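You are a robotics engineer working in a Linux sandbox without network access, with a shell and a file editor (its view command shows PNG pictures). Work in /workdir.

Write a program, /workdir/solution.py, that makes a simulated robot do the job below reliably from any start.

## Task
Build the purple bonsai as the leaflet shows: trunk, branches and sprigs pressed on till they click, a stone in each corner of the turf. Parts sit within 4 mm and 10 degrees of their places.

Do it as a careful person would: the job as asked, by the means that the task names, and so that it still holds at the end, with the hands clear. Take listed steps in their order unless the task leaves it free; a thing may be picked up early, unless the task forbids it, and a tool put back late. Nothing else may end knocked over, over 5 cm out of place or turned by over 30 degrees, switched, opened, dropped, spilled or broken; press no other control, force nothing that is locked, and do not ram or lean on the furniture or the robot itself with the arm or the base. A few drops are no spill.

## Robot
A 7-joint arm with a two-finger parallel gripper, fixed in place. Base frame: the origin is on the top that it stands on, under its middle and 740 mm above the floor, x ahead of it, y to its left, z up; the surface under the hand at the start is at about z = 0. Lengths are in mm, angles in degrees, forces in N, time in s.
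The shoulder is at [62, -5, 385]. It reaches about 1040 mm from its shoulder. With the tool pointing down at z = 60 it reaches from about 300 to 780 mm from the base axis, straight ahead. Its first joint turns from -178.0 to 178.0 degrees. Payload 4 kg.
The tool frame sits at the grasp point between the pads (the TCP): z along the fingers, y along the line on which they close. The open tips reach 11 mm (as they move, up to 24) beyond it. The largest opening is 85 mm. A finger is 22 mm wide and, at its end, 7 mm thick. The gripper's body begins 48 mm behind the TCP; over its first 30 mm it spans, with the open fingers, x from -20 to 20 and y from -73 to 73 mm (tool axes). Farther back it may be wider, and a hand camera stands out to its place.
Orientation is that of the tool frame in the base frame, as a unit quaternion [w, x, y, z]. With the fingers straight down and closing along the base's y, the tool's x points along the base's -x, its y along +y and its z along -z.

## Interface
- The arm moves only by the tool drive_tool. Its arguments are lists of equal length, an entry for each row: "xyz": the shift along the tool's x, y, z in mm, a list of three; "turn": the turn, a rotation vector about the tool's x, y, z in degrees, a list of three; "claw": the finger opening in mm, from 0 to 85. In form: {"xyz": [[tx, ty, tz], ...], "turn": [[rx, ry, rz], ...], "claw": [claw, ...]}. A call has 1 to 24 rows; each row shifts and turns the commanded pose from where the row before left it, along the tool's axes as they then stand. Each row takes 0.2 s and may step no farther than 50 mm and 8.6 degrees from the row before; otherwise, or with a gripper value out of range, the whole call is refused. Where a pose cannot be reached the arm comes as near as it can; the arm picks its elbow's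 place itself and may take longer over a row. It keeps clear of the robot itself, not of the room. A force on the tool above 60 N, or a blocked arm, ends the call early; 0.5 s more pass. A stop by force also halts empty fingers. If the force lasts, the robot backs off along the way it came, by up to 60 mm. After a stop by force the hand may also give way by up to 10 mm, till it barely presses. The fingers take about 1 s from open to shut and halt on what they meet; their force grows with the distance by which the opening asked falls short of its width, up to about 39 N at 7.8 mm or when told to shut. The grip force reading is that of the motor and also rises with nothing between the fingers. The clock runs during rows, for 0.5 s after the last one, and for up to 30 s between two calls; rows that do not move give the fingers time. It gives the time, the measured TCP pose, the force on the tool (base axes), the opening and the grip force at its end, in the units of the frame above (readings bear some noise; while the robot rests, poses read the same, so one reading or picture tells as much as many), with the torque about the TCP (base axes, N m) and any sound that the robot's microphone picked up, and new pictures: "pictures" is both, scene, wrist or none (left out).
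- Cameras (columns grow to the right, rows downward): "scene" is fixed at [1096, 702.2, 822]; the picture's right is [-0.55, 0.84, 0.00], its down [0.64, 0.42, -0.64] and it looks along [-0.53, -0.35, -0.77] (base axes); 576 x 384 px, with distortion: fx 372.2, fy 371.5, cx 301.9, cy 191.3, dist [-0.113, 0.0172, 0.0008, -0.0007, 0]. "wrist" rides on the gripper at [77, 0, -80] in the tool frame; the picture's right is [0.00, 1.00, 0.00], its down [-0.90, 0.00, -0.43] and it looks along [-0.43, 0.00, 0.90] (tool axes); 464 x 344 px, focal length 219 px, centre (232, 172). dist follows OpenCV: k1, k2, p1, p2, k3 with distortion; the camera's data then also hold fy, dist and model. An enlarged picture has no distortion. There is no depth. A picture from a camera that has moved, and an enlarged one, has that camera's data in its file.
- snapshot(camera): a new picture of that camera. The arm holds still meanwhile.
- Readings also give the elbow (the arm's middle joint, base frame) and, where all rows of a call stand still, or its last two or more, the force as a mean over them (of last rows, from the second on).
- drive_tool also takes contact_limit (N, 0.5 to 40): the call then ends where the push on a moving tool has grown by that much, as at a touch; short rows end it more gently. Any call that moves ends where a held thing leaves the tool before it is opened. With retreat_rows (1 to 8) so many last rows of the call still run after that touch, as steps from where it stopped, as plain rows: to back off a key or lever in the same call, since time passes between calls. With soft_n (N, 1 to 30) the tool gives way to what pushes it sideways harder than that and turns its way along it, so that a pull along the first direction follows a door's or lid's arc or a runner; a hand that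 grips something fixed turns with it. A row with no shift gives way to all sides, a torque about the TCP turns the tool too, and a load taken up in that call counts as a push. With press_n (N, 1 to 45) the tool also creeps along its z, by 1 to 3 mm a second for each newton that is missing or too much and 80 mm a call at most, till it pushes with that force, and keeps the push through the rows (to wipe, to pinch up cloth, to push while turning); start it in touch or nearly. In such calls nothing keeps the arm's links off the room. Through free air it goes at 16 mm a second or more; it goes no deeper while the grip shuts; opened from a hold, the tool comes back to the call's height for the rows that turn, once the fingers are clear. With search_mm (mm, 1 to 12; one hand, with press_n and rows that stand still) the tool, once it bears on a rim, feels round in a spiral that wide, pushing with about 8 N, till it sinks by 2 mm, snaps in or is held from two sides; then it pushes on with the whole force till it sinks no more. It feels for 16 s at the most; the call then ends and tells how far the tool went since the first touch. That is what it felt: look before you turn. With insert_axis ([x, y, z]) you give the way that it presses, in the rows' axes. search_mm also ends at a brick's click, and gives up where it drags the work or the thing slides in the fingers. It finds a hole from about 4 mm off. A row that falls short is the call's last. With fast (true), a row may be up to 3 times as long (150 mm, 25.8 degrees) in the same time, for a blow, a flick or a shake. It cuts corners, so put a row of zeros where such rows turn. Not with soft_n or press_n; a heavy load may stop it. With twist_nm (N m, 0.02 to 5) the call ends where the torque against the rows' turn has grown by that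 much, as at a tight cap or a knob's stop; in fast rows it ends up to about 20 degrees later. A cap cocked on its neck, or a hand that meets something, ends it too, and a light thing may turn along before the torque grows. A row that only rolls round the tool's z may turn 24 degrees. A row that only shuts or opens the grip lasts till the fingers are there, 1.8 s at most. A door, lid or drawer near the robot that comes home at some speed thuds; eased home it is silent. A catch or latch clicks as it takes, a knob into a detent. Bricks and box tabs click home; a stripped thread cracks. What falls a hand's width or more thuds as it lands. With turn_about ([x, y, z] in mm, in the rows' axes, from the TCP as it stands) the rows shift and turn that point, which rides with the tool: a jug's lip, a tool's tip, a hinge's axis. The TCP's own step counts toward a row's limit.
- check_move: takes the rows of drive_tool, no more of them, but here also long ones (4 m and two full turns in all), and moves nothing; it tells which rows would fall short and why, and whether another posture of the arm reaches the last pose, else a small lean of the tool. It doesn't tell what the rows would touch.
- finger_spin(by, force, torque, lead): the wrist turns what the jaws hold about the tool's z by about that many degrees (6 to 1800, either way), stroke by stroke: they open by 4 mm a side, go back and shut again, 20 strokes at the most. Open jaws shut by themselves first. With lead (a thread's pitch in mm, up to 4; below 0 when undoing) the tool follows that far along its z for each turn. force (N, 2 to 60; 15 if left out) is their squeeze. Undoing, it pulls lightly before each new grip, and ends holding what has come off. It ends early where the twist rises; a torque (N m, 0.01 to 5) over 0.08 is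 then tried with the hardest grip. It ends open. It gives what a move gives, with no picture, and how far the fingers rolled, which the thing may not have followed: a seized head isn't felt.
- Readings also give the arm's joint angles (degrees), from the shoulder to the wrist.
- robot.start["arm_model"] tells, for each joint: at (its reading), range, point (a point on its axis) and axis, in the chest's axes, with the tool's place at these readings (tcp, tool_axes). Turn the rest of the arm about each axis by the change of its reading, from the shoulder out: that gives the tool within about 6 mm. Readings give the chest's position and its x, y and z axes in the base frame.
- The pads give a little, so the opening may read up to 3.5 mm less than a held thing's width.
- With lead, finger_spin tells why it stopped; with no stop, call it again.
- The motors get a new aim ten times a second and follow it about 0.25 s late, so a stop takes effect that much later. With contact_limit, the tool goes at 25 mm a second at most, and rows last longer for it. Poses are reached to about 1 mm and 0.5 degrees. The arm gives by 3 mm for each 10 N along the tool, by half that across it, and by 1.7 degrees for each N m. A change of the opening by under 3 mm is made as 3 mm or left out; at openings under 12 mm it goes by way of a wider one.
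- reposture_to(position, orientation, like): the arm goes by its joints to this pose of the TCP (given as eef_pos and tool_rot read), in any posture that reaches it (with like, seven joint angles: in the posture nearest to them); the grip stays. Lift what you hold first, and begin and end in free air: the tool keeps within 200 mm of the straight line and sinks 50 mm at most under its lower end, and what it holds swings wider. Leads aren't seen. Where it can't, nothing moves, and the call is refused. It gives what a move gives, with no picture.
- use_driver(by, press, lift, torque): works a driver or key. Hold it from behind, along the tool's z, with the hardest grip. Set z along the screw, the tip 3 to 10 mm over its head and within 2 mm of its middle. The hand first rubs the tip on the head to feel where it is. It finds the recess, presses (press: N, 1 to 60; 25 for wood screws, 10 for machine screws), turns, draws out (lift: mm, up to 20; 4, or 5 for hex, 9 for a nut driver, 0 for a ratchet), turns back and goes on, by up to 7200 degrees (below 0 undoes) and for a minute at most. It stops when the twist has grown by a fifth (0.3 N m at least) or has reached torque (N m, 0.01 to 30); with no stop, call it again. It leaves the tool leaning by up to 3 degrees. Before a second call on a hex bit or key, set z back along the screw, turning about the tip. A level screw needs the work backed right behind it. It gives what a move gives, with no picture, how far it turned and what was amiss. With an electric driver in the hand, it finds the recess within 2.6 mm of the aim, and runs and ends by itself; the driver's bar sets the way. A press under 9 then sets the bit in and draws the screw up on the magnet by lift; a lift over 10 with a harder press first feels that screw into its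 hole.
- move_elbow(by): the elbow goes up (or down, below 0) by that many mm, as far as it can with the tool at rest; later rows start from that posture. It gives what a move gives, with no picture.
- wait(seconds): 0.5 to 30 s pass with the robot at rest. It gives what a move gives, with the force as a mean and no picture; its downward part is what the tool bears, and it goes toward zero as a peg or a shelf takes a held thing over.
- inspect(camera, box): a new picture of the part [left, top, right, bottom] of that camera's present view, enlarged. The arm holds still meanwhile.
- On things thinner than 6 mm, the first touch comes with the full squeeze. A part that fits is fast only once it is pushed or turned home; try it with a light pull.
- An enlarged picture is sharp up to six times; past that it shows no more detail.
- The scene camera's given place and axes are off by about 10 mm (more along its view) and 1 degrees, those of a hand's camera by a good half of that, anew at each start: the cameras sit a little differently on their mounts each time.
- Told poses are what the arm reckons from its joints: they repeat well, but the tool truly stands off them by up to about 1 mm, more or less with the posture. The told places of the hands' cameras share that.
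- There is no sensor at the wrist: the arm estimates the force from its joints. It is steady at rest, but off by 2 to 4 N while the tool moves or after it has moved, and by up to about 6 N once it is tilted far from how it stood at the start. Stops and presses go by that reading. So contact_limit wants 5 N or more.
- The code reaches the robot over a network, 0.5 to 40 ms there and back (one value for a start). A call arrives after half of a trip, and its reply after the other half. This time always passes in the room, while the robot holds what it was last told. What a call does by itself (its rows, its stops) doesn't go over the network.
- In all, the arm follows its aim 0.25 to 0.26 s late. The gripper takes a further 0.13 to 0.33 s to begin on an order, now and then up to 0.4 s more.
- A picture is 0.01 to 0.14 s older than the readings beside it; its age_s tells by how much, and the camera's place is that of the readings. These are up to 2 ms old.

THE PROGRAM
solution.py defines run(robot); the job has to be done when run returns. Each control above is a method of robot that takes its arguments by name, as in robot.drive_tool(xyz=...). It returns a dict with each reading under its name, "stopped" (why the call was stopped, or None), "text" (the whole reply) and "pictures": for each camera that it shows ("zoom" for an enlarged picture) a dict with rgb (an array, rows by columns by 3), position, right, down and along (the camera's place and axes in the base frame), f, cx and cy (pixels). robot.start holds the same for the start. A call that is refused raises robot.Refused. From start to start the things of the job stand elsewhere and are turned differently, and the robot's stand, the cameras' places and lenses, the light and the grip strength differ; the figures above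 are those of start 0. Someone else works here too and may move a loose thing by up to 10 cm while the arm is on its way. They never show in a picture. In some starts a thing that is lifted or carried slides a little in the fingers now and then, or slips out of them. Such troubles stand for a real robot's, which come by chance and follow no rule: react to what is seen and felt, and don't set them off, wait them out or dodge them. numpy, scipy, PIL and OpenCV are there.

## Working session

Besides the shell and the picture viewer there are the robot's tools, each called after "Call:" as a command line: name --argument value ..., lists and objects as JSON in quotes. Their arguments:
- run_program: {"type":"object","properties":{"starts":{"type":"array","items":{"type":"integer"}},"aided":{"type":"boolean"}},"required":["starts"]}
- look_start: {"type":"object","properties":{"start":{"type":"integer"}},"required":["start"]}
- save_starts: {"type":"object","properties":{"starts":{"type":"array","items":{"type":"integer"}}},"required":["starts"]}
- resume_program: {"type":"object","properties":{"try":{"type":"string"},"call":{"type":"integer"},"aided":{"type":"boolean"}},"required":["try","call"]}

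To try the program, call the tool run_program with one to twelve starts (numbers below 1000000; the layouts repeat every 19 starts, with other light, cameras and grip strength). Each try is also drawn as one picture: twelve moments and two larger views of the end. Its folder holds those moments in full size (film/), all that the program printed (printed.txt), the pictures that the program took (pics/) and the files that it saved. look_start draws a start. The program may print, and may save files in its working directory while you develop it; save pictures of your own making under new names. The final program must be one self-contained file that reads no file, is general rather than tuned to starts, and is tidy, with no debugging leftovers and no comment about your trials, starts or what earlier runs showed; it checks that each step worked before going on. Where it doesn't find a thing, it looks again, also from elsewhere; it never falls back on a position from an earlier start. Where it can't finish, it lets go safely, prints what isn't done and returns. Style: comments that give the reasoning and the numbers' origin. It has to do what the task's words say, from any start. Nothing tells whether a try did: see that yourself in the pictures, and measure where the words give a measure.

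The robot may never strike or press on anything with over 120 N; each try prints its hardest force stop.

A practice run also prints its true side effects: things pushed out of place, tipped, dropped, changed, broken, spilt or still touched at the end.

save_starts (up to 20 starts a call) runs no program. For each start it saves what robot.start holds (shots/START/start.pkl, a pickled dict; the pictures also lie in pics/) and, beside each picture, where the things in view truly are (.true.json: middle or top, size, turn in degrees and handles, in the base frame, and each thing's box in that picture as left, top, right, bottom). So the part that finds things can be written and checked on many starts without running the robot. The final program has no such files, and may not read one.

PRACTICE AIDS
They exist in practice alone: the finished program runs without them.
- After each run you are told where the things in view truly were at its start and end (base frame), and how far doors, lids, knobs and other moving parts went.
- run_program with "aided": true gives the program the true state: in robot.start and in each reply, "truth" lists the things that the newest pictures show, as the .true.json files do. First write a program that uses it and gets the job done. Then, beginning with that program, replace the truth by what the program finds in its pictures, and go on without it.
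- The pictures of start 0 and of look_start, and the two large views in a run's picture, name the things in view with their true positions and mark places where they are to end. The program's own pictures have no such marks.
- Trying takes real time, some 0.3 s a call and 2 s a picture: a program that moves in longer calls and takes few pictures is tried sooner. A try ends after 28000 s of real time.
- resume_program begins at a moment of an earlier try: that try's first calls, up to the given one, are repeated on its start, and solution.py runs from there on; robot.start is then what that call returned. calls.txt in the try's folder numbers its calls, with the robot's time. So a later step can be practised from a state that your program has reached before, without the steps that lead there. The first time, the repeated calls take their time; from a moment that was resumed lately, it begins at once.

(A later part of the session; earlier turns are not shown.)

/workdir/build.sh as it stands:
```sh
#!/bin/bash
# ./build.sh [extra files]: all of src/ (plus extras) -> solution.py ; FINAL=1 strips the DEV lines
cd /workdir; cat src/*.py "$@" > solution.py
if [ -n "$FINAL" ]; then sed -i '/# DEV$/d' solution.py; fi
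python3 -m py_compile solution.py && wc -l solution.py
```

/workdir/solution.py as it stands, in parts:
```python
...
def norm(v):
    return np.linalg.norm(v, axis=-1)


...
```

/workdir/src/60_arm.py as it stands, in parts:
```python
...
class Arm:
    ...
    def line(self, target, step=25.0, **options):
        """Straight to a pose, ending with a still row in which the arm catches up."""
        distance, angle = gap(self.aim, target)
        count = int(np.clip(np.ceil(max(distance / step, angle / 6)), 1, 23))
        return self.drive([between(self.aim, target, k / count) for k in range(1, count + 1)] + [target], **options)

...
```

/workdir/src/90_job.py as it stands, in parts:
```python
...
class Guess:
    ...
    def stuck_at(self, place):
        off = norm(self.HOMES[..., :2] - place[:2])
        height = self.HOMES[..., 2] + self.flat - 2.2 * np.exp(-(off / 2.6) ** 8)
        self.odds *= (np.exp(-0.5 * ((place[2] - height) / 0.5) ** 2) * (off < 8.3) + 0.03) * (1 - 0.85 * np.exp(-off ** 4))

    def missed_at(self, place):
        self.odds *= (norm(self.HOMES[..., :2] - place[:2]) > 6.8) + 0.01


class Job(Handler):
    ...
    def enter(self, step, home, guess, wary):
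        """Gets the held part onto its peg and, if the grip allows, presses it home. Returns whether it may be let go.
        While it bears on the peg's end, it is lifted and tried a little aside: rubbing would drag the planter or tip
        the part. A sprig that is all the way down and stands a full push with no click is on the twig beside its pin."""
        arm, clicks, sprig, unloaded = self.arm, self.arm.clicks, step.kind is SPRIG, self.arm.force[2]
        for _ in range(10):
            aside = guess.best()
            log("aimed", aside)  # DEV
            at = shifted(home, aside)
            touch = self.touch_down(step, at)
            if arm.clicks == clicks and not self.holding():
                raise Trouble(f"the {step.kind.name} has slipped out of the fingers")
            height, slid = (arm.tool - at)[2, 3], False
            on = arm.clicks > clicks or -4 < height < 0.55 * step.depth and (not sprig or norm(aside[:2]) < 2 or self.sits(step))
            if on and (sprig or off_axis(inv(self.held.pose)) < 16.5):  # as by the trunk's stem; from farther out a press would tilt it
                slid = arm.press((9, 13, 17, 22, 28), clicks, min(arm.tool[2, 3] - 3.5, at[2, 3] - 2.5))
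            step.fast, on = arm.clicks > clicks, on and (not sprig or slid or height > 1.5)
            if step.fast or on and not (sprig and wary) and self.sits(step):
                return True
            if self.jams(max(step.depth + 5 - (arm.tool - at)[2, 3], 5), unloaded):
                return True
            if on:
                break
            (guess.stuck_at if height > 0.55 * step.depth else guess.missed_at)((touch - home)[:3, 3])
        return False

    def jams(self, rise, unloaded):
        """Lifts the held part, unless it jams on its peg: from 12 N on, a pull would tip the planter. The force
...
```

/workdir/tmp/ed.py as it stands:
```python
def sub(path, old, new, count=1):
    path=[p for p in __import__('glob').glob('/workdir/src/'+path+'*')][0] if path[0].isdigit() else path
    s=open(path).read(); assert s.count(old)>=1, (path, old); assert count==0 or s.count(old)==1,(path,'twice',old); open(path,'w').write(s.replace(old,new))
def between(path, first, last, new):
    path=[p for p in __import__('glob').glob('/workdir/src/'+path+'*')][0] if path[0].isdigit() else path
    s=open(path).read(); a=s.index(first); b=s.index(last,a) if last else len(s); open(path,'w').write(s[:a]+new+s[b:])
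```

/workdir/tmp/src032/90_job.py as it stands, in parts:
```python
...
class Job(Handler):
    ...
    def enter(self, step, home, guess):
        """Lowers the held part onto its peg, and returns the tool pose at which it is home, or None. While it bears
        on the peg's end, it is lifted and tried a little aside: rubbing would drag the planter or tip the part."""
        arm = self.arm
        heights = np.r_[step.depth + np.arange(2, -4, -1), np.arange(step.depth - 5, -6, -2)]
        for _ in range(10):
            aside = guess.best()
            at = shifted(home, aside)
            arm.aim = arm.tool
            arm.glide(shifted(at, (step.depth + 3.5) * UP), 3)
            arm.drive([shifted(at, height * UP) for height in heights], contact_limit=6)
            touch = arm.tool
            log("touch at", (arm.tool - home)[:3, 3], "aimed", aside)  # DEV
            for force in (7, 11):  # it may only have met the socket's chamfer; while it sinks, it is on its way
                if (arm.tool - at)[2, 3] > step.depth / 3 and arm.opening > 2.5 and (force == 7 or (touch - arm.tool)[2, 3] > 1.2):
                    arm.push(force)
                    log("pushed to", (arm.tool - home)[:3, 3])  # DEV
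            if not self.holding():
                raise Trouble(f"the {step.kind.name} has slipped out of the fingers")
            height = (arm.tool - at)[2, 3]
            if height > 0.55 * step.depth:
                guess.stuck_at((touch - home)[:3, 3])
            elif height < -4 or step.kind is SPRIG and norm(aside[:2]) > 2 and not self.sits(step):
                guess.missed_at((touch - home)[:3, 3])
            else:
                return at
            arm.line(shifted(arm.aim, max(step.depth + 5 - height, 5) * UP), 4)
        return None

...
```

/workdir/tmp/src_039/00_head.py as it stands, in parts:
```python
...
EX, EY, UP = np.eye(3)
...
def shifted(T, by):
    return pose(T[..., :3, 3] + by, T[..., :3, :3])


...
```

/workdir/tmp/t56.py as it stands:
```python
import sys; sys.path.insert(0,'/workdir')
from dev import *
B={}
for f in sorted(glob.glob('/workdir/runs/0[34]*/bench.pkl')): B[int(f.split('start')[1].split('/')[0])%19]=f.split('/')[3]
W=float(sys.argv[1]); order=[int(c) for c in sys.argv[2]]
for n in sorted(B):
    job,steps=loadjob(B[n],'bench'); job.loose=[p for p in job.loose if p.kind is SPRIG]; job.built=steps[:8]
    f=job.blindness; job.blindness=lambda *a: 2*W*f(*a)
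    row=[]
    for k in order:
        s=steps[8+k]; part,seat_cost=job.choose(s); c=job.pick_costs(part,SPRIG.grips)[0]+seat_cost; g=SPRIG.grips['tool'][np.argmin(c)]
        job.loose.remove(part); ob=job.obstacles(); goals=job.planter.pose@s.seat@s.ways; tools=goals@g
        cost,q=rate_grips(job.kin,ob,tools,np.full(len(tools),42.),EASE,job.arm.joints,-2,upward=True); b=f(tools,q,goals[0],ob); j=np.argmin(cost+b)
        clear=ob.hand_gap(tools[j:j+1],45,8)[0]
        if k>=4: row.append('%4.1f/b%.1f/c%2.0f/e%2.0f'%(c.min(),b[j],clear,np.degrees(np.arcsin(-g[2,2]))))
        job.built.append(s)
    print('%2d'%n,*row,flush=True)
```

```bash
cd /workdir && awk '$1>=2060 && $1<=2090 || $1>=2182 && $1<=2260' runs/034_start46/log.txt | cut -c1-150 | grep -v "dq\|picture\|route\|truth" | sed 's/joints allow.*\]//' | head -70
```

```text
2060 drive_tool {'contact_limit': 6} -> t2103 [453.7, 207.2, 269.4] F[0.9, -0.5, -0.7] w42.8 joints allow a turn about the tool's z of: [120.0, -290.0
2060 touch at [-0.1  1.4 10.9]
2063 drive_tool {'press_n': 7, 'insert_axis': [0.5935960837604546, 0.05520921100821955, 0.8028671324472695]} -> t2105 [454.1, 207.0, 268.4] F[-1.2, -0
2063 pushed to [0.3 1.2 9.9]
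2064 wait {'seconds': 0.5} -> t2106 [454.1, 207.0, 268.4] F[-1.0, -0.3, 6.6] w42.8 
2067 drive_tool {} -> t2107 [454.1, 205.4, 272.3] F[1.2, -2.4, -0.4] w42.8 
2069 drive_tool {} -> t2109 [453.5, 206.1, 295.7] F[-0.2, -1.0, -0.8] w42.8 
2070 wait {'seconds': 0.5} -> t2110 [453.5, 206.1, 295.6] F[-0.2, -1.0, -0.9] w42.8 
2071    in hand tries 1 score 0.94
2071 in hand [ 0.9 -0.8 -1.2] [ 0.4  2.  -0.2] match 0.95 41
2071 watch [-0.4  0.1 -0. ] 0.2 match 0.63 725
2071 bring [4.1 5.2 5.5 6. ] 8 3.485704895722705
2073 reposture_to {} -> t2111 [436.8, 256.2, 355.3] F[-0.4, -2.2, -1.1] w42.8 
2075 reposture_to {} -> t2113 [477.0, 224.7, 335.2] F[0.8, -1.8, 0.7] w42.8 
2077 reposture_to {} -> t2115 [448.2, 214.4, 303.2] F[2.0, -1.1, 0.6] w42.8 
2078 wait {'seconds': 0.5} -> t2116 [448.4, 214.3, 303.2] F[2.0, -1.0, 0.6] w42.8 
2079    in hand tries 1 score 0.94
2079 in hand [ 0.2 -0.  -1.3] [-0.1  1.7  0. ] match 0.95 42
2080 drive_tool {} -> t2117 [447.5, 215.0, 280.9] F[1.1, 0.0, 1.0] w42.5 
2081    registered 0.74 539
2081    registered 0.80 83
2081 line up: held [ 1.2 -1.3  0.5] [ 1.   8.1 -1.2] match 1.00 [80] target [ 2.4 -4.9 -3.3] match 0.51 [44] doubt (1.5, 0.6) pic 241
2082 aimed [0. 0. 0.]
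2083 drive_tool {} -> t2119 [447.0, 216.7, 273.7] F[1.4, -0.9, 0.4] w42.5 
2087 drive_tool {'contact_limit': 6} -> t2121 [447.0, 215.5, 267.8] F[2.4, -0.7, 2.5] w42.5  
2087 touch at [ 0.3 -0.6  9.8]
2089 drive_tool {'press_n': 7, 'insert_axis': [0.7472765510621027, 0.025673442381399958, 0.6640170408875197]} -> t2123 [446.9, 215.5, 267.8] F[1.7, -0
2089 pushed to [ 0.2 -0.6  9.8]
2090 wait {'seconds': 0.5} -> t2124 [446.9, 215.5, 267.8] F[1.7, -0.9, 6.4] w42.5 
2182 drive_tool {} -> t2179 [446.8, 216.4, 268.2] F[2.1, -3.2, -10.1] w41.9 
2182 aimed [ 0.   1.  -0.4]
2183 drive_tool {} -> t2180 [446.6, 218.1, 276.2] F[1.7, -0.9, -0.2] w41.9 
2187 drive_tool {'contact_limit': 6} -> t2183 [446.2, 216.9, 267.8] F[3.5, -1.1, 1.4] w41.9  
2187 touch at [-0.5 -0.2 10.2]
2189 drive_tool {'press_n': 7, 'insert_axis': [0.7494035369807072, 0.025586413642354255, 0.6616189796232633]} -> t2184 [446.4, 217.2, 267.7] F[1.2, -3
2189 pushed to [-0.3  0.1 10.1]
2190 wait {'seconds': 0.5} -> t2185 [446.3, 217.3, 267.7] F[1.1, -3.4, 8.4] w41.9 
2192 drive_tool {} -> t2186 [446.4, 217.2, 268.1] F[4.1, -2.0, -9.9] w41.9 
2194 drive_tool {} -> t2188 [447.0, 217.8, 295.2] F[1.7, -1.3, -0.4] w41.9 
2195 wait {'seconds': 0.5} -> t2189 [447.0, 217.7, 295.0] F[1.6, -1.4, -0.4] w41.9 
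2196    in hand tries 1 score 0.99
2196 in hand [ 1.3 -0.4 -2.6] [ 0.5  3.9 -0.6] match 1.00 46
2196 watch [-0.3  0.1  0. ] 0.2 match 0.63 718
2197 bring [ 8.9  8.9 12.5  inf] 12 0.0
2198 reposture_to {} -> t2191 [448.0, 216.5, 365.6] F[2.0, -0.9, 0.8] w41.9 
2201 reposture_to {} -> t2193 [488.7, 204.6, 387.4] F[1.1, -0.8, -0.2] w41.9 
2203 reposture_to {} -> t2195 [456.0, 236.1, 367.0] F[0.9, -1.8, 0.0] w41.9 
2204 reposture_to {} -> t2196 [434.5, 208.3, 298.8] F[0.0, -1.4, 0.1] w41.9 
2205 wait {'seconds': 0.5} -> t2197 [434.9, 208.3, 299.2] F[0.2, -1.5, -0.3] w41.9 
2205    in hand tries 1 score 0.93
2205 in hand [ 0.2  0.1 -0.6] [-0.3  0.6  0.5] match 0.93 46
2207 drive_tool {} -> t2198 [434.6, 209.2, 278.6] F[-0.7, -1.4, 0.4] w41.9 
2208    registered 0.73 541
2208    registered 0.82 80
2208 line up: held [ 0.4 -0.2  0.1] [ 0.6  2.2 -0.5] match 1.00 [79] target [ 0.5 -0.  -0.8] match 0.85 [61] doubt (1.5, 0.6) pic 246
2208 aimed [0. 0. 0.]
2210 drive_tool {} -> t2200 [432.9, 207.1, 272.2] F[0.4, -2.2, 0.0] w41.9 
2214 drive_tool {'contact_limit': 6} -> t2203 [433.2, 207.3, 261.7] F[0.8, -1.8, 0.1] w41.9  |
2214 touch at [ 0.1 -0.5  3.7]
2216 wait {'seconds': 0.5} -> t2204 [433.2, 207.3, 261.7] F[0.8, -1.7, -0.2] w41.9 
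2218 drive_tool {'press_n': 9, 'insert_axis': [0.8199912491226594, 0.006564159249947682, 0.5723384166518982]} -> t2205 [432.6, 207.1, 261.1] F[-1.7, -
2218 pressed 9 5.6 [0. 0. 0.]
2221 drive_tool {'press_n': 13, 'insert_axis': [0.8235391789514537, 0.004681189022011589, 0.5672400789800609]} -> t2207 [432.4, 207.1, 260.6] F[-2.8, 
2221 pressed 13 5.1 [-0.3 -0.2  0. ]
2223 drive_tool {'press_n': 17, 'insert_axis': [0.8260633882404712, 0.003670477162031064, 0.5635652634842528]} -> t2208 [431.5, 207.1, 259.0] F[-5.5, 
2223 pressed 17 3.5 [-0.8 -0.3  0. ]
2225 drive_tool {} -> t2209 [431.4, 207.5, 259.3] F[-6.7, -3.6, 11.1] w41.9 
2226 drive_tool {} -> t2210 [431.5, 207.4, 259.4] F[-6.9, -2.6, 9.0] w41.9 
2228 drive_tool {} -> t2211 [431.6, 207.5, 259.5] F[-5.6, -2.1, 5.0] w41.9 
2230 drive_tool {} -> t2212 [431.3, 207.5, 259.4] F[0.0, -1.8, -0.4] w52.7 
```

```bash
cd /workdir/tmp && cat > e1.py <<'EOF'
from ed import *
sub('90','''            if self.jams(max(step.depth + 5 - (arm.tool - at)[2, 3], 5), unloaded):
                return True
''','''            if height > 0.55 * step.depth:
                arm.line(shifted(arm.aim, max(step.depth + 5 - height, 5) * UP), 4)
                guess.stuck_at((touch - home)[:3, 3])
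                continue
            if self.jams(step.depth + 5 - (arm.tool - at)[2, 3], unloaded):
                return True
''')
sub('90','''            (guess.stuck_at if height > 0.55 * step.depth else guess.missed_at)((touch - home)[:3, 3])
''','''            guess.missed_at((touch - home)[:3, 3])
''')
EOF
python e1.py; cd ..; grep -n "def enter" -A42 src/90_job.py; python tmp/t56.py 0.5 0123465789
```

```text
98:    def enter(self, step, home, guess, wary):
99-        """Gets the held part onto its peg and, if the grip allows, presses it home. Returns whether it may be let go.
100-        While it bears on the peg's end, it is lifted and tried a little aside: rubbing would drag the planter or tip
101-        the part. A sprig that is all the way down and stands a full push with no click is on the twig beside its pin."""
102-        arm, clicks, sprig, unloaded = self.arm, self.arm.clicks, step.kind is SPRIG, self.arm.force[2]
103-        for _ in range(10):
104-            aside = guess.best()
105-            log("aimed", aside)  # DEV
106-            at = shifted(home, aside)
107-            touch = self.touch_down(step, at)
108-            if arm.clicks == clicks and not self.holding():
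109-                raise Trouble(f"the {step.kind.name} has slipped out of the fingers")
110-            height, slid = (arm.tool - at)[2, 3], False
111-            on = arm.clicks > clicks or -4 < height < 0.55 * step.depth and (not sprig or norm(aside[:2]) < 2 or self.sits(step))
112-            if on and (sprig or off_axis(inv(self.held.pose)) < 16.5):  # as by the trunk's stem; from farther out a press would tilt it
113-                slid = arm.press((9, 13, 17, 22, 28), clicks, min(arm.tool[2, 3] - 3.5, at[2, 3] - 2.5))
114-            step.fast, on = arm.clicks > clicks, on and (not sprig or slid or height > 1.5)
115-            if step.fast or on and not (sprig and wary) and self.sits(step):
116-                return True
117-            if height > 0.55 * step.depth:
118-                arm.line(shifted(arm.aim, max(step.depth + 5 - height, 5) * UP), 4)
119-                guess.stuck_at((touch - home)[:3, 3])
120-                continue
121-            if self.jams(step.depth + 5 - (arm.tool - at)[2, 3], unloaded):
122-                return True
123-            if on:
124-                break
125-            guess.missed_at((touch - home)[:3, 3])
126-        return False
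127-
128-    def jams(self, rise, unloaded):
129-        """Lifts the held part, unless it jams on its peg: from 12 N on, a pull would tip the planter. The force
130-        reading wanders by 4 N, and each stage of 5 mm adds 10 N at most."""
131-        arm, low = self.arm, self.arm.aim
132-        for height in np.linspace(0, rise, int(np.ceil(rise / 5)) + 1)[1:]:
133-            arm.line(shifted(low, height * UP), 2.5)
134-            if arm.force[2] < unloaded - 7:
135-                log("JAMS", height, unloaded)  # DEV
136-                arm.line(arm.tool, 2)
137-                return True
138-        return False
139-
140-    def sits(self, step):
 0  2.0/b0.0/c 8/e30  4.6/b0.6/c 6/e30  4.8/b2.0/c 8/e 0  3.3/b0.0/c 8/e30  7.8/b2.0/c 3/e 0  inf/b2.0/c-12/e-30
 1  2.4/b0.3/c 8/e30  5.7/b2.0/c 6/e30  3.7/b1.4/c 7/e45  2.3/b0.0/c 8/e 0  3.3/b0.0/c 7/e60  inf/b1.2/c-12/e-30
 2  2.0/b0.0/c 8/e30  4.3/b0.0/c 6/e30  4.0/b2.0/c 8/e 0  2.7/b0.0/c 8/e45  5.0/b0.0/c 4/e45  inf/b0.0/c-12/e-30
 3  1.8/b0.0/c 8/e45  2.0/b0.0/c 8/e45  2.0/b0.0/c 7/e30  3.2/b0.0/c 8/e30  2.7/b0.4/c 8/e15  inf/b2.0/c-12/e-30
 4  2.1/b0.0/c 8/e30  7.7/b0.0/c 4/e15  4.4/b2.0/c 8/e 0  3.7/b0.0/c 8/e-15  8.6/b1.3/c 4/e-15  inf/b0.4/c-12/e-30
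 5  1.8/b0.0/c 8/e45  4.9/b0.2/c 5/e45  4.3/b2.0/c 8/e30  1.7/b0.0/c 8/e 0  3.4/b0.0/c 7/e45  inf/b2.0/c-12/e-30
 6  4.0/b2.0/c 8/e15  7.8/b0.0/c 3/e45  5.5/b2.0/c 8/e15  inf/b0.8/c 8/e-30  inf/b0.0/c 0/e-30  5.8/b1.0/c 8/e45
 7  1.7/b0.0/c 8/e30  3.8/b0.0/c 6/e30  4.5/b2.0/c 8/e 0  2.3/b0.1/c 8/e 0  7.7/b1.6/c 4/e-15  inf/b0.0/c-12/e-30
 8  2.4/b0.0/c 8/e30  3.2/b0.0/c 6/e30  4.5/b1.5/c 8/e30  2.8/b0.2/c 8/e 0  8.0/b1.2/c 5/e15  inf/b2.0/c-12/e-30
 9  1.9/b0.0/c 8/e45  3.6/b0.0/c 8/e45  3.0/b0.0/c 7/e30  inf/b5.0/c-12/e-30  7.2/b0.0/c 8/e-15  inf/b2.0/c-12/e-30
10  4.6/b0.0/c 8/e45  inf/b0.6/c-10/e-30  4.3/b2.0/c 8/e 0  6.2/b1.4/c 8/e-15  8.9/b2.0/c 3/e-30  inf/b2.0/c-12/e-30
11  2.2/b0.0/c 8/e30  6.8/b0.2/c 1/e30  2.9/b0.0/c 8/e 0  2.4/b0.1/c 8/e15  inf/b0.3/c 8/e-30  inf/b0.0/c-12/e-30
12  1.6/b0.0/c 6/e45  4.1/b1.2/c 6/e30  4.4/b2.0/c 8/e 0  2.1/b0.0/c 8/e30  5.7/b1.9/c 5/e30  inf/b1.8/c-12/e-30
13  2.0/b0.0/c 8/e30  inf/b0.0/c-10/e-30  3.4/b1.0/c 8/e30  1.8/b0.0/c 8/e30  2.9/b0.3/c 6/e45  6.0/b0.0/c 2/e30
14  1.7/b0.0/c 8/e30  3.6/b0.0/c 6/e30  4.1/b1.6/c 8/e 0  1.9/b0.0/c 8/e 0  5.8/b2.0/c 6/e30  inf/b0.4/c-12/e-30
15  1.7/b0.0/c 8/e30  3.1/b0.0/c 6/e30  4.4/b2.0/c 8/e15  2.2/b0.0/c 8/e 0  5.6/b2.0/c 5/e15  inf/b0.7/c-12/e-30
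16  1.8/b0.0/c 8/e30  5.5/b1.5/c 6/e30  3.7/b1.6/c 8/e 0  inf/b1.0/c 8/e-30  inf/b1.0/c 0/e-30  inf/b1.5/c-12/e-30
17  2.8/b0.0/c 8/e45  3.5/b0.0/c 5/e45  9.6/b1.0/c-1/e45  1.7/b0.0/c 8/e 0  3.9/b0.0/c 6/e45  4.7/b0.0/c 2/e30
18  4.9/b2.0/c 8/e15  8.8/b2.0/c 1/e30  5.5/b2.0/c 8/e15  inf/b5.0/c-12/e-30  inf/b2.0/c-12/e-30  inf/b2.0/c-12/e-30
```

```bash
cd /workdir && python tmp/t56.py 0.5 0123456789
```

```text
 0  2.0/b0.0/c 8/e30  4.6/b2.0/c 8/e15  4.7/b0.6/c 6/e30  3.3/b0.3/c 8/e15  7.8/b2.0/c 3/e 0  inf/b2.0/c-12/e-30
 1  2.4/b0.3/c 8/e30  3.7/b1.3/c 7/e45  5.7/b2.0/c 6/e30  2.3/b0.0/c 8/e 0  3.3/b0.0/c 7/e60  inf/b1.2/c-12/e-30
 2  2.0/b0.0/c 8/e30  4.0/b2.0/c 8/e 0  4.3/b0.0/c 6/e30  2.7/b0.0/c 8/e45  5.0/b0.0/c 4/e45  inf/b0.0/c-12/e-30
 3  1.8/b0.0/c 8/e45  2.0/b0.0/c 7/e30  5.0/b1.0/c 6/e45  3.2/b0.0/c 8/e30  2.7/b0.4/c 8/e15  inf/b2.0/c-12/e-30
 4  2.1/b0.0/c 8/e30  4.2/b2.0/c 8/e 0  inf/b2.0/c-10/e-30  2.4/b1.1/c 8/e 0  8.6/b1.3/c 4/e-15  inf/b0.4/c-12/e-30
 5  1.8/b0.0/c 8/e45  4.3/b2.0/c 8/e30  4.9/b0.2/c 5/e45  1.7/b0.0/c 8/e 0  3.4/b0.0/c 7/e45  inf/b2.0/c-12/e-30
 6  4.0/b2.0/c 8/e15  5.5/b0.0/c 4/e45  inf/b2.0/c-10/e-30  inf/b0.8/c 8/e-30  inf/b0.0/c 0/e-30  5.8/b1.0/c 8/e45
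 7  1.7/b0.0/c 8/e30  4.0/b2.0/c 8/e30  4.8/b0.0/c 6/e30  2.1/b0.1/c 8/e 0  7.7/b1.6/c 4/e-15  inf/b0.0/c-12/e-30
 8  2.4/b0.0/c 8/e30  4.2/b1.6/c 8/e15  3.5/b0.0/c 6/e30  2.8/b0.2/c 8/e 0  8.0/b1.2/c 5/e15  inf/b2.0/c-12/e-30
 9  1.9/b0.0/c 8/e45  2.1/b0.0/c 6/e 0  8.0/b0.0/c 1/e30  inf/b5.0/c-12/e-30  7.2/b0.0/c 8/e-15  inf/b2.0/c-12/e-30
10  4.6/b0.0/c 8/e45  4.3/b2.0/c 8/e 0  inf/b0.6/c-10/e-30  6.2/b1.4/c 8/e-15  8.9/b2.0/c 3/e-30  inf/b2.0/c-12/e-30
11  2.2/b0.0/c 8/e30  2.9/b0.0/c 8/e 0  6.1/b0.4/c 8/e45  3.9/b0.1/c 8/e30  inf/b0.3/c 8/e-30  inf/b0.0/c-12/e-30
12  1.6/b0.0/c 6/e45  4.4/b2.0/c 8/e 0  4.1/b1.2/c 6/e30  2.1/b0.0/c 8/e30  5.7/b1.9/c 5/e30  inf/b1.8/c-12/e-30
13  2.0/b0.0/c 8/e30  3.4/b1.0/c 8/e30  inf/b0.0/c-10/e-30  1.8/b0.0/c 8/e30  2.9/b0.3/c 6/e45  6.0/b0.0/c 2/e30
14  1.7/b0.0/c 8/e30  4.1/b1.6/c 8/e 0  3.6/b0.0/c 6/e30  1.9/b0.0/c 8/e 0  5.8/b2.0/c 6/e30  inf/b0.4/c-12/e-30
15  1.7/b0.0/c 8/e30  4.2/b1.9/c 8/e 0  3.4/b0.0/c 6/e30  2.2/b0.0/c 8/e 0  5.6/b2.0/c 5/e15  inf/b0.7/c-12/e-30
16  1.8/b0.0/c 8/e30  3.7/b1.6/c 8/e 0  5.5/b1.5/c 6/e30  inf/b1.0/c 8/e-30  inf/b1.0/c 0/e-30  inf/b1.5/c-12/e-30
17  2.8/b0.0/c 8/e45  3.9/b0.0/c 8/e60  3.7/b0.0/c 5/e45  1.7/b0.0/c 8/e 0  3.9/b0.0/c 6/e45  4.7/b0.0/c 2/e30
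18  4.9/b2.0/c 8/e15  5.5/b2.0/c 8/e15 10.6/b2.0/c 1/e30  inf/b5.0/c-12/e-30  inf/b2.0/c-12/e-30  inf/b2.0/c-12/e-30
```

```bash
cd /workdir && FINAL=1 ./build.sh && python tmp/lint.py; diff <(cat exp/final_046.py) solution.py | head -120
```

```text
2787 solution.py
undefined set()
unused {'run'}
unused methods/attrs set()
unknown attrs {'FAR', 'HOMES'}
1158c1158
<     return kind.pinches(inv(part.pose) @ tools[rows], widths[rows], 1.5 + weight_arm + short_of(depth[rows], 7))
---
>     return kind.pinches(inv(part.pose) @ tools[rows], widths[rows], 1.5 + weight_arm + 3 * short_of(depth[rows], 7))
2152c2152
<             cost += 0.5 * self.blindness(seat @ grips["tool"], q, seat, obstacles)
---
>             cost += 1.2 * self.blindness(seat @ grips["tool"], q, seat, obstacles)
2158c2158
<         """The direction in which to lift a part: straight up, unless something overhangs it."""
---
>         """The direction in which to lift a part: straight up, unless something overhangs it or the table's edge is near."""
2161c2161,2162
<         return UP if part.on_peg else ways[np.argmin(short_of(room, 4) - ways[:, 2])]
---
>         brink = short_of(self.to_edge(part.middle + LIFT * ways), 110)
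>         return UP if part.on_peg else ways[np.argmin(short_of(room, 4) + 2 * brink - ways[:, 2])]
2542c2543
<         arm, clicks, sprig = self.arm, self.arm.clicks, step.kind is SPRIG
---
>         arm, clicks, sprig, unloaded = self.arm, self.arm.clicks, step.kind is SPRIG, self.arm.force[2]
2553,2557c2554,2576
<             step.fast = arm.clicks > clicks
<             if step.fast or on and (not sprig or slid or height > 1.5):
<                 return step.fast or not (sprig and wary) and self.sits(step)
<             (guess.stuck_at if height > 0.55 * step.depth else guess.missed_at)((touch - home)[:3, 3])
<             arm.line(shifted(arm.aim, max(step.depth + 5 - height, 5) * UP), 4)
---
>             step.fast, on = arm.clicks > clicks, on and (not sprig or slid or height > 1.5)
>             if step.fast or on and not (sprig and wary) and self.sits(step):
>                 return True
>             if height > 0.55 * step.depth:
>                 arm.line(shifted(arm.aim, max(step.depth + 5 - height, 5) * UP), 4)
>                 guess.stuck_at((touch - home)[:3, 3])
>                 continue
>             if self.jams(step.depth + 5 - (arm.tool - at)[2, 3], unloaded):
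>                 return True
>             if on:
>                 break
>             guess.missed_at((touch - home)[:3, 3])
>         return False
> 
>     def jams(self, rise, unloaded):
>         """Lifts the held part, unless it jams on its peg: from 12 N on, a pull would tip the planter. The force
>         reading wanders by 4 N, and each stage of 5 mm adds 10 N at most."""
>         arm, low = self.arm, self.arm.aim
>         for height in np.linspace(0, rise, int(np.ceil(rise / 5)) + 1)[1:]:
>             arm.line(shifted(low, height * UP), 2.5)
>             if arm.force[2] < unloaded - 7:
>                 arm.line(arm.tool, 2)
>                 return True
2584c2603
<         cameras err otherwise."""
---
>         cameras err otherwise. With no click, it is let go only where they can see that it is on."""
2593c2612,2613
<             if self.enter(step, home, guess, wary=tries == 0):
---
>             blind = self.blindness(home[None], arm.joints[None], self.planter.pose @ step.seat, self.obstacles())[0] > 2
>             if self.enter(step, home, guess, wary=tries == 0 or blind):
```

```bash
cd /workdir && cp solution.py exp/final_049.py && grep -cE "DEV|log\(|dump\(" solution.py; awk 'length>138' solution.py | wc -l
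```

```text
0
0
```

Call:
run_program --starts '[110,111,112,113]'

```text
start 110: the program ran to its end; ended at 2017 s after 1232 calls; force stops 0; side effects: none; picture: runs/049_start110/film.png
truly, at the start (base frame, mm): tree planter middle [520.0, 240.0, 41.0], turned 180.0 degrees; marble stone middle [514.0, 362.0, 10.0], turned -16.0 degrees; marble stone middle [623.0, 404.0, 10.0], turned 150.0 degrees; marble stone middle [363.0, 217.0, 10.0], turned -170.0 degrees; marble stone middle [430.0, 356.0, 10.0], turned 21.0 degrees; wrapped trunk middle [969.0, 135.0, 46.0], turned 125.0 degrees; long branch middle [871.0, 246.0, 50.0], turned -169.0 degrees; short branch middle [908.0, 406.0, 33.0], turned -29.0 degrees; forked branch middle [782.0, 61.0, 25.0], turned 44.0 degrees; round sprig middle [285.0, 169.0, 35.0], turned 149.0 degrees; round sprig middle [383.0, 466.0, 21.0], turned 68.0 degrees; round sprig middle [91.0, 420.0, 21.0], turned 99.0 degrees; round sprig middle [493.0, 465.0, 21.0], turned 14.0 degrees; round sprig middle [192.0, 414.0, 35.0], turned -68.0 degrees; round sprig middle [172.0, 319.0, 35.0], turned -71.0 degrees; round sprig middle [272.0, 80.0, 21.0], turned -179.0 degrees
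truly, at the end (base frame, mm): tree planter middle [520.0, 240.0, 41.0], turned 180.0 degrees; marble stone middle [448.0, 273.0, 66.0], turned -180.0 degrees; marble stone middle [594.0, 273.0, 66.0], turned 180.0 degrees; marble stone middle [593.0, 206.0, 66.0], turned -178.0 degrees; marble stone middle [447.0, 206.0, 66.0], turned 180.0 degrees; wrapped trunk middle [529.0, 223.0, 153.0], turned -179.0 degrees; long branch middle [618.0, 240.0, 163.0], turned 179.0 degrees; short branch middle [449.0, 240.0, 182.0], turned 180.0 degrees; forked branch middle [533.0, 164.0, 203.0], turned 179.0 degrees; round sprig middle [628.0, 273.0, 213.0], turned -174.0 degrees; round sprig middle [533.0, 126.0, 240.0], turned -153.0 degrees; round sprig middle [564.0, 171.0, 255.0], turned -154.0 degrees; round sprig middle [404.0, 240.0, 218.0], turned 75.0 degrees; round sprig middle [502.0, 168.0, 259.0], turned 48.0 degrees; round sprig middle [448.0, 274.0, 231.0], turned 22.0 degrees; round sprig middle [530.0, 252.0, 260.0], turned 57.0 degrees
The bonsai is built.

start 111: the program ran to its end; ended at 1981 s after 1219 calls; force stops 0; side effects: none; picture: runs/049_start111/film.png
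truly, at the start (base frame, mm): tree planter middle [520.0, 240.0, 41.0], turned 180.0 degrees; marble stone middle [659.0, 97.0, 10.0], turned -9.0 degrees; marble stone middle [347.0, 108.0, 10.0], turned 42.0 degrees; marble stone middle [612.0, 341.0, 10.0], turned 5.0 degrees; marble stone middle [436.0, 69.0, 10.0], turned -150.0 degrees; wrapped trunk middle [839.0, 132.0, 40.0], turned -73.0 degrees; long branch middle [853.0, 308.0, 50.0], turned 174.0 degrees; short branch middle [943.0, 410.0, 33.0], turned 174.0 degrees; forked branch middle [718.0, 179.0, 36.0], turned 83.0 degrees; round sprig middle [623.0, 403.0, 21.0], turned -89.0 degrees; round sprig middle [252.0, 468.0, 21.0], turned -82.0 degrees; round sprig middle [210.0, 208.0, 35.0], turned -177.0 degrees; round sprig middle [511.0, 426.0, 21.0], turned 171.0 degrees; round sprig middle [104.0, 413.0, 35.0], turned 116.0 degrees; round sprig middle [202.0, 325.0, 35.0], turned 124.0 degrees; round sprig middle [160.0, 151.0, 35.0], turned -34.0 degrees
truly, at the end (base frame, mm): tree planter middle [520.0, 240.0, 41.0], turned 180.0 degrees; marble stone middle [594.0, 274.0, 66.0], turned -179.0 degrees; marble stone middle [446.0, 206.0, 66.0], turned -179.0 degrees; marble stone middle [447.0, 274.0, 66.0], turned -179.0 degrees; marble stone middle [594.0, 206.0, 66.0], turned -176.0 degrees; wrapped trunk middle [529.0, 223.0, 153.0], turned 180.0 degrees; long branch middle [618.0, 240.0, 163.0], turned 180.0 degrees; short branch middle [448.0, 240.0, 182.0], turned -180.0 degrees; forked branch middle [530.0, 164.0, 203.0], turned 176.0 degrees; round sprig middle [562.0, 170.0, 255.0], turned 176.0 degrees; round sprig middle [530.0, 252.0, 260.0], turned 124.0 degrees; round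 sprig middle [627.0, 273.0, 213.0], turned 44.0 degrees; round sprig middle [622.0, 205.0, 219.0], turned -161.0 degrees; round sprig middle [528.0, 126.0, 240.0], turned -121.0 degrees; round sprig middle [500.0, 170.0, 259.0], turned -178.0 degrees; round sprig middle [448.0, 274.0, 231.0], turned -129.0 degrees
The bonsai is built.

start 112: the program ran to its end; ended at 1960 s after 1257 calls; force stops 0; side effects: none; picture: runs/049_start112/film.png
truly, at the start (base frame, mm): tree planter middle [561.0, 202.0, 41.0], turned 92.0 degrees; marble stone middle [614.0, 454.0, 10.0], turned -142.0 degrees; marble stone middle [649.0, 366.0, 10.0], turned 4.0 degrees; marble stone middle [377.0, 285.0, 10.0], turned 8.0 degrees; marble stone middle [478.0, 430.0, 10.0], turned 117.0 degrees; wrapped trunk middle [851.0, 91.0, 42.0], turned 93.0 degrees; long branch middle [948.0, 223.0, 32.0], turned -19.0 degrees; short branch middle [740.0, 354.0, 32.0], turned -160.0 degrees; forked branch middle [707.0, 127.0, 23.0], turned 157.0 degrees; round sprig middle [371.0, 468.0, 21.0], turned -66.0 degrees; round sprig middle [206.0, 214.0, 35.0], turned 25.0 degrees; round sprig middle [315.0, 391.0, 35.0], turned -18.0 degrees; round sprig middle [349.0, 215.0, 21.0], turned 172.0 degrees; round sprig middle [61.0, 289.0, 21.0], turned -59.0 degrees; round sprig middle [208.0, 317.0, 35.0], turned -92.0 degrees; round sprig middle [368.0, 124.0, 21.0], turned -157.0 degrees
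truly, at the end (base frame, mm): tree planter middle [561.0, 202.0, 41.0], turned 93.0 degrees; marble stone middle [524.0, 275.0, 66.0], turned 94.0 degrees; marble stone middle [597.0, 130.0, 66.0], turned 90.0 degrees; marble stone middle [591.0, 278.0, 66.0], turned 89.0 degrees; marble stone middle [530.0, 127.0, 66.0], turned 94.0 degrees; wrapped trunk middle [544.0, 192.0, 153.0], turned 92.0 degrees; long branch middle [565.0, 105.0, 163.0], turned 92.0 degrees; short branch middle [558.0, 274.0, 182.0], turned 93.0 degrees; forked branch middle [486.0, 186.0, 203.0], turned 92.0 degrees; round sprig middle [573.0, 193.0, 260.0], turned 42.0 degrees; round sprig middle [567.0, 52.0, 201.0], turned 137.0 degrees; round sprig middle [555.0, 318.0, 218.0], turned 156.0 degrees; round sprig middle [592.0, 276.0, 231.0], turned 58.0 degrees; round sprig middle [524.0, 274.0, 237.0], turned -27.0 degrees; round sprig middle [599.0, 97.0, 213.0], turned 101.0 degrees; round sprig middle [448.0, 184.0, 240.0], turned 32.0 degrees
The bonsai is built.

start 113: the program ran to its end; ended at 2344 s after 1369 calls; force stops 0; side effects: none; picture: runs/049_start113/film.png
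truly, at the start (base frame, mm): tree planter middle [272.0, 494.0, 41.0], turned -58.0 degrees; marble stone middle [19.0, 604.0, 10.0], turned 49.0 degrees; marble stone middle [177.0, 703.0, 10.0], turned 27.0 degrees; marble stone middle [191.0, 376.0, 10.0], turned 29.0 degrees; marble stone middle [102.0, 579.0, 10.0], turned -42.0 degrees; wrapped trunk middle [649.0, 669.0, 34.0], turned -25.0 degrees; long branch middle [460.0, 749.0, 50.0], turned -145.0 degrees; short branch middle [389.0, 874.0, 32.0], turned 86.0 degrees; forked branch middle [423.0, 612.0, 29.0], turned -46.0 degrees; round sprig middle [14.0, 310.0, 35.0], turned 111.0 degrees; round sprig middle [-87.0, 489.0, 21.0], turned -142.0 degrees; round sprig middle [-15.0, 372.0, 35.0], turned -99.0 degrees; round sprig middle [141.0, 318.0, 35.0], turned -98.0 degrees; round sprig middle [61.0, 447.0, 21.0], turned 16.0 degrees; round sprig middle [-119.0, 212.0, 21.0], turned -82.0 degrees; round sprig middle [211.0, 286.0, 21.0], turned 19.0 degrees
truly, at the end (base frame, mm): tree planter middle [272.0, 495.0, 41.0], turned -58.0 degrees; marble stone middle [283.0, 415.0, 66.0], turned -60.0 degrees; marble stone middle [205.0, 540.0, 66.0], turned -61.0 degrees; marble stone middle [340.0, 449.0, 66.0], turned -55.0 degrees; marble stone middle [263.0, 574.0, 66.0], turned -60.0 degrees; wrapped trunk middle [282.0, 511.0, 153.0], turned -59.0 degrees; long branch middle [221.0, 578.0, 163.0], turned -59.0 degrees; short branch middle [310.0, 434.0, 182.0], turned -58.0 degrees; forked branch middle [330.0, 545.0, 203.0], turned -58.0 degrees; round sprig middle [362.0, 566.0, 240.0], turned -133.0 degrees; round sprig middle [194.0, 623.0, 201.0], turned 126.0 degrees; round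 sprig middle [257.0, 497.0, 260.0], turned -165.0 degrees; round sprig middle [307.0, 568.0, 255.0], turned -145.0 degrees; round sprig middle [343.0, 517.0, 259.0], turned -145.0 degrees; round sprig middle [334.0, 396.0, 218.0], turned 69.0 degrees; round sprig middle [248.0, 599.0, 219.0], turned 108.0 degrees
The bonsai is built.
```

```bash
cd /workdir && cmp solution.py exp/final_049.py && cat > tmp/chk.py <<'EOF'
import sys,re,numpy as np
# reads "truly, at the end" lines from stdin and measures them in the planter's frame
for line in sys.stdin:
    if 'planter' not in line: continue
    T=[(n.strip(),np.array(eval(p)),float(a)) for n,p,a in re.findall(r'([a-z ]+) middle (\[[^\]]+\]), turned (\S+) degrees',line)]
    _,P,A=T[0]; c,s=np.cos(np.radians(A)),np.sin(np.radians(A)); R=np.array([[c,s],[-s,c]])
    w=lambda a:(a+180)%360-180
    st=[(np.linalg.norm(np.abs(R@(p-P)[:2])-[74,34]),w(a-A),p[2]) for n,p,a in T if 'stone' in n]
    print(line.split()[0],'stones',len(st),'worst %.1f mm %.0f deg'%(max(x[0] for x in st),max(abs(x[1]) for x in st)),'z',{x[2] for x in st},
          '| limbs',[(n.split()[0],*(R@(p-P)[:2]).round().astype(int).tolist(),int(p[2]),int(w(a-A))) for n,p,a in T if 'branch' in n or 'trunk' in n],
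          '| sprigs z',sorted(int(p[2]) for n,p,a in T if 'sprig' in n))
EOF
python tmp/chk.py <<'EOF'
110 : tree planter middle [520.0, 240.0, 41.0], turned 180.0 degrees; marble stone middle [448.0, 273.0, 66.0], turned -180.0 degrees; marble stone middle [594.0, 273.0, 66.0], turned 180.0 degrees; marble stone middle [593.0, 206.0, 66.0], turned -178.0 degrees; marble stone middle [447.0, 206.0, 66.0], turned 180.0 degrees; wrapped trunk middle [529.0, 223.0, 153.0], turned -179.0 degrees; long branch middle [618.0, 240.0, 163.0], turned 179.0 degrees; short branch middle [449.0, 240.0, 182.0], turned 180.0 degrees; forked branch middle [533.0, 164.0, 203.0], turned 179.0 degrees
111 : tree planter middle [520.0, 240.0, 41.0], turned 180.0 degrees; marble stone middle [594.0, 274.0, 66.0], turned -179.0 degrees; marble stone middle [446.0, 206.0, 66.0], turned -179.0 degrees; marble stone middle [447.0, 274.0, 66.0], turned -179.0 degrees; marble stone middle [594.0, 206.0, 66.0], turned -176.0 degrees; wrapped trunk middle [529.0, 223.0, 153.0], turned 180.0 degrees; long branch middle [618.0, 240.0, 163.0], turned 180.0 degrees; short branch middle [448.0, 240.0, 182.0], turned -180.0 degrees; forked branch middle [530.0, 164.0, 203.0], turned 176.0 degrees
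112 : tree planter middle [561.0, 202.0, 41.0], turned 93.0 degrees; marble stone middle [524.0, 275.0, 66.0], turned 94.0 degrees; marble stone middle [597.0, 130.0, 66.0], turned 90.0 degrees; marble stone middle [591.0, 278.0, 66.0], turned 89.0 degrees; marble stone middle [530.0, 127.0, 66.0], turned 94.0 degrees; wrapped trunk middle [544.0, 192.0, 153.0], turned 92.0 degrees; long branch middle [565.0, 105.0, 163.0], turned 92.0 degrees; short branch middle [558.0, 274.0, 182.0], turned 93.0 degrees; forked branch middle [486.0, 186.0, 203.0], turned 92.0 degrees
113 : tree planter middle [272.0, 495.0, 41.0], turned -58.0 degrees; marble stone middle [283.0, 415.0, 66.0], turned -60.0 degrees; marble stone middle [205.0, 540.0, 66.0], turned -61.0 degrees; marble stone middle [340.0, 449.0, 66.0], turned -55.0 degrees; marble stone middle [263.0, 574.0, 66.0], turned -60.0 degrees; wrapped trunk middle [282.0, 511.0, 153.0], turned -59.0 degrees; long branch middle [221.0, 578.0, 163.0], turned -59.0 degrees; short branch middle [310.0, 434.0, 182.0], turned -58.0 degrees; forked branch middle [330.0, 545.0, 203.0], turned -58.0 degrees
EOF
cat > tmp/ends.py <<'EOF'
import sys,glob,cv2,numpy as np,os
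# the last three pictures that each try took (its look over the finished tree), side by side
rows=[]
for R in sorted(glob.glob('/workdir/runs/'+sys.argv[1]+'_*')):
    fs=sorted(glob.glob(R+'/pics/*.png'),key=lambda f:int(os.path.basename(f).split('_')[0]))
    ims=[cv2.imread(f) for f in fs[-24:]]
    def purple(im):
        b,g,r=np.moveaxis(im.astype(int),-1,0); m=((r>g+15)&(b>g+10)&(r<150)).astype(np.uint8)
        return m.mean()
    film=cv2.imread(R+'/film.png')[600:,:640]
    tiles=[cv2.resize(film,(460,288))]+[cv2.resize(im,(388,288)) for im in ims[-11:-8]]
    row=np.hstack(tiles); cv2.putText(row,R.split('_')[-1],(3,18),0,0.7,(0,255,255),2); rows.append(row)
cv2.imwrite('/workdir/tmp/a.png',np.vstack(rows))
EOF
python tmp/ends.py 049
```

```text
110 stones 4 worst 2.2 mm 2 deg z {np.float64(66.0)} | limbs [('wrapped', -9, 17, 153, 1), ('long', -98, 0, 163, -1), ('short', 71, 0, 182, 0), ('forked', -13, 76, 203, -1)] | sprigs z []
111 stones 4 worst 1.0 mm 4 deg z {np.float64(66.0)} | limbs [('wrapped', -9, 17, 153, 0), ('long', -98, 0, 163, 0), ('short', 72, 0, 182, 0), ('forked', -10, 76, 203, -4)] | sprigs z []
112 stones 4 worst 1.8 mm 4 deg z {np.float64(66.0)} | limbs [('wrapped', -9, 18, 153, -1), ('long', -97, 1, 163, -1), ('short', 72, -1, 182, 0), ('forked', -12, 76, 203, -1)] | sprigs z []
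113 stones 4 worst 2.2 mm 3 deg z {np.float64(66.0)} | limbs [('wrapped', -8, 17, 153, -1), ('long', -97, 1, 163, -1), ('short', 72, 0, 182, 0), ('forked', -12, 76, 203, 0)] | sprigs z []
```

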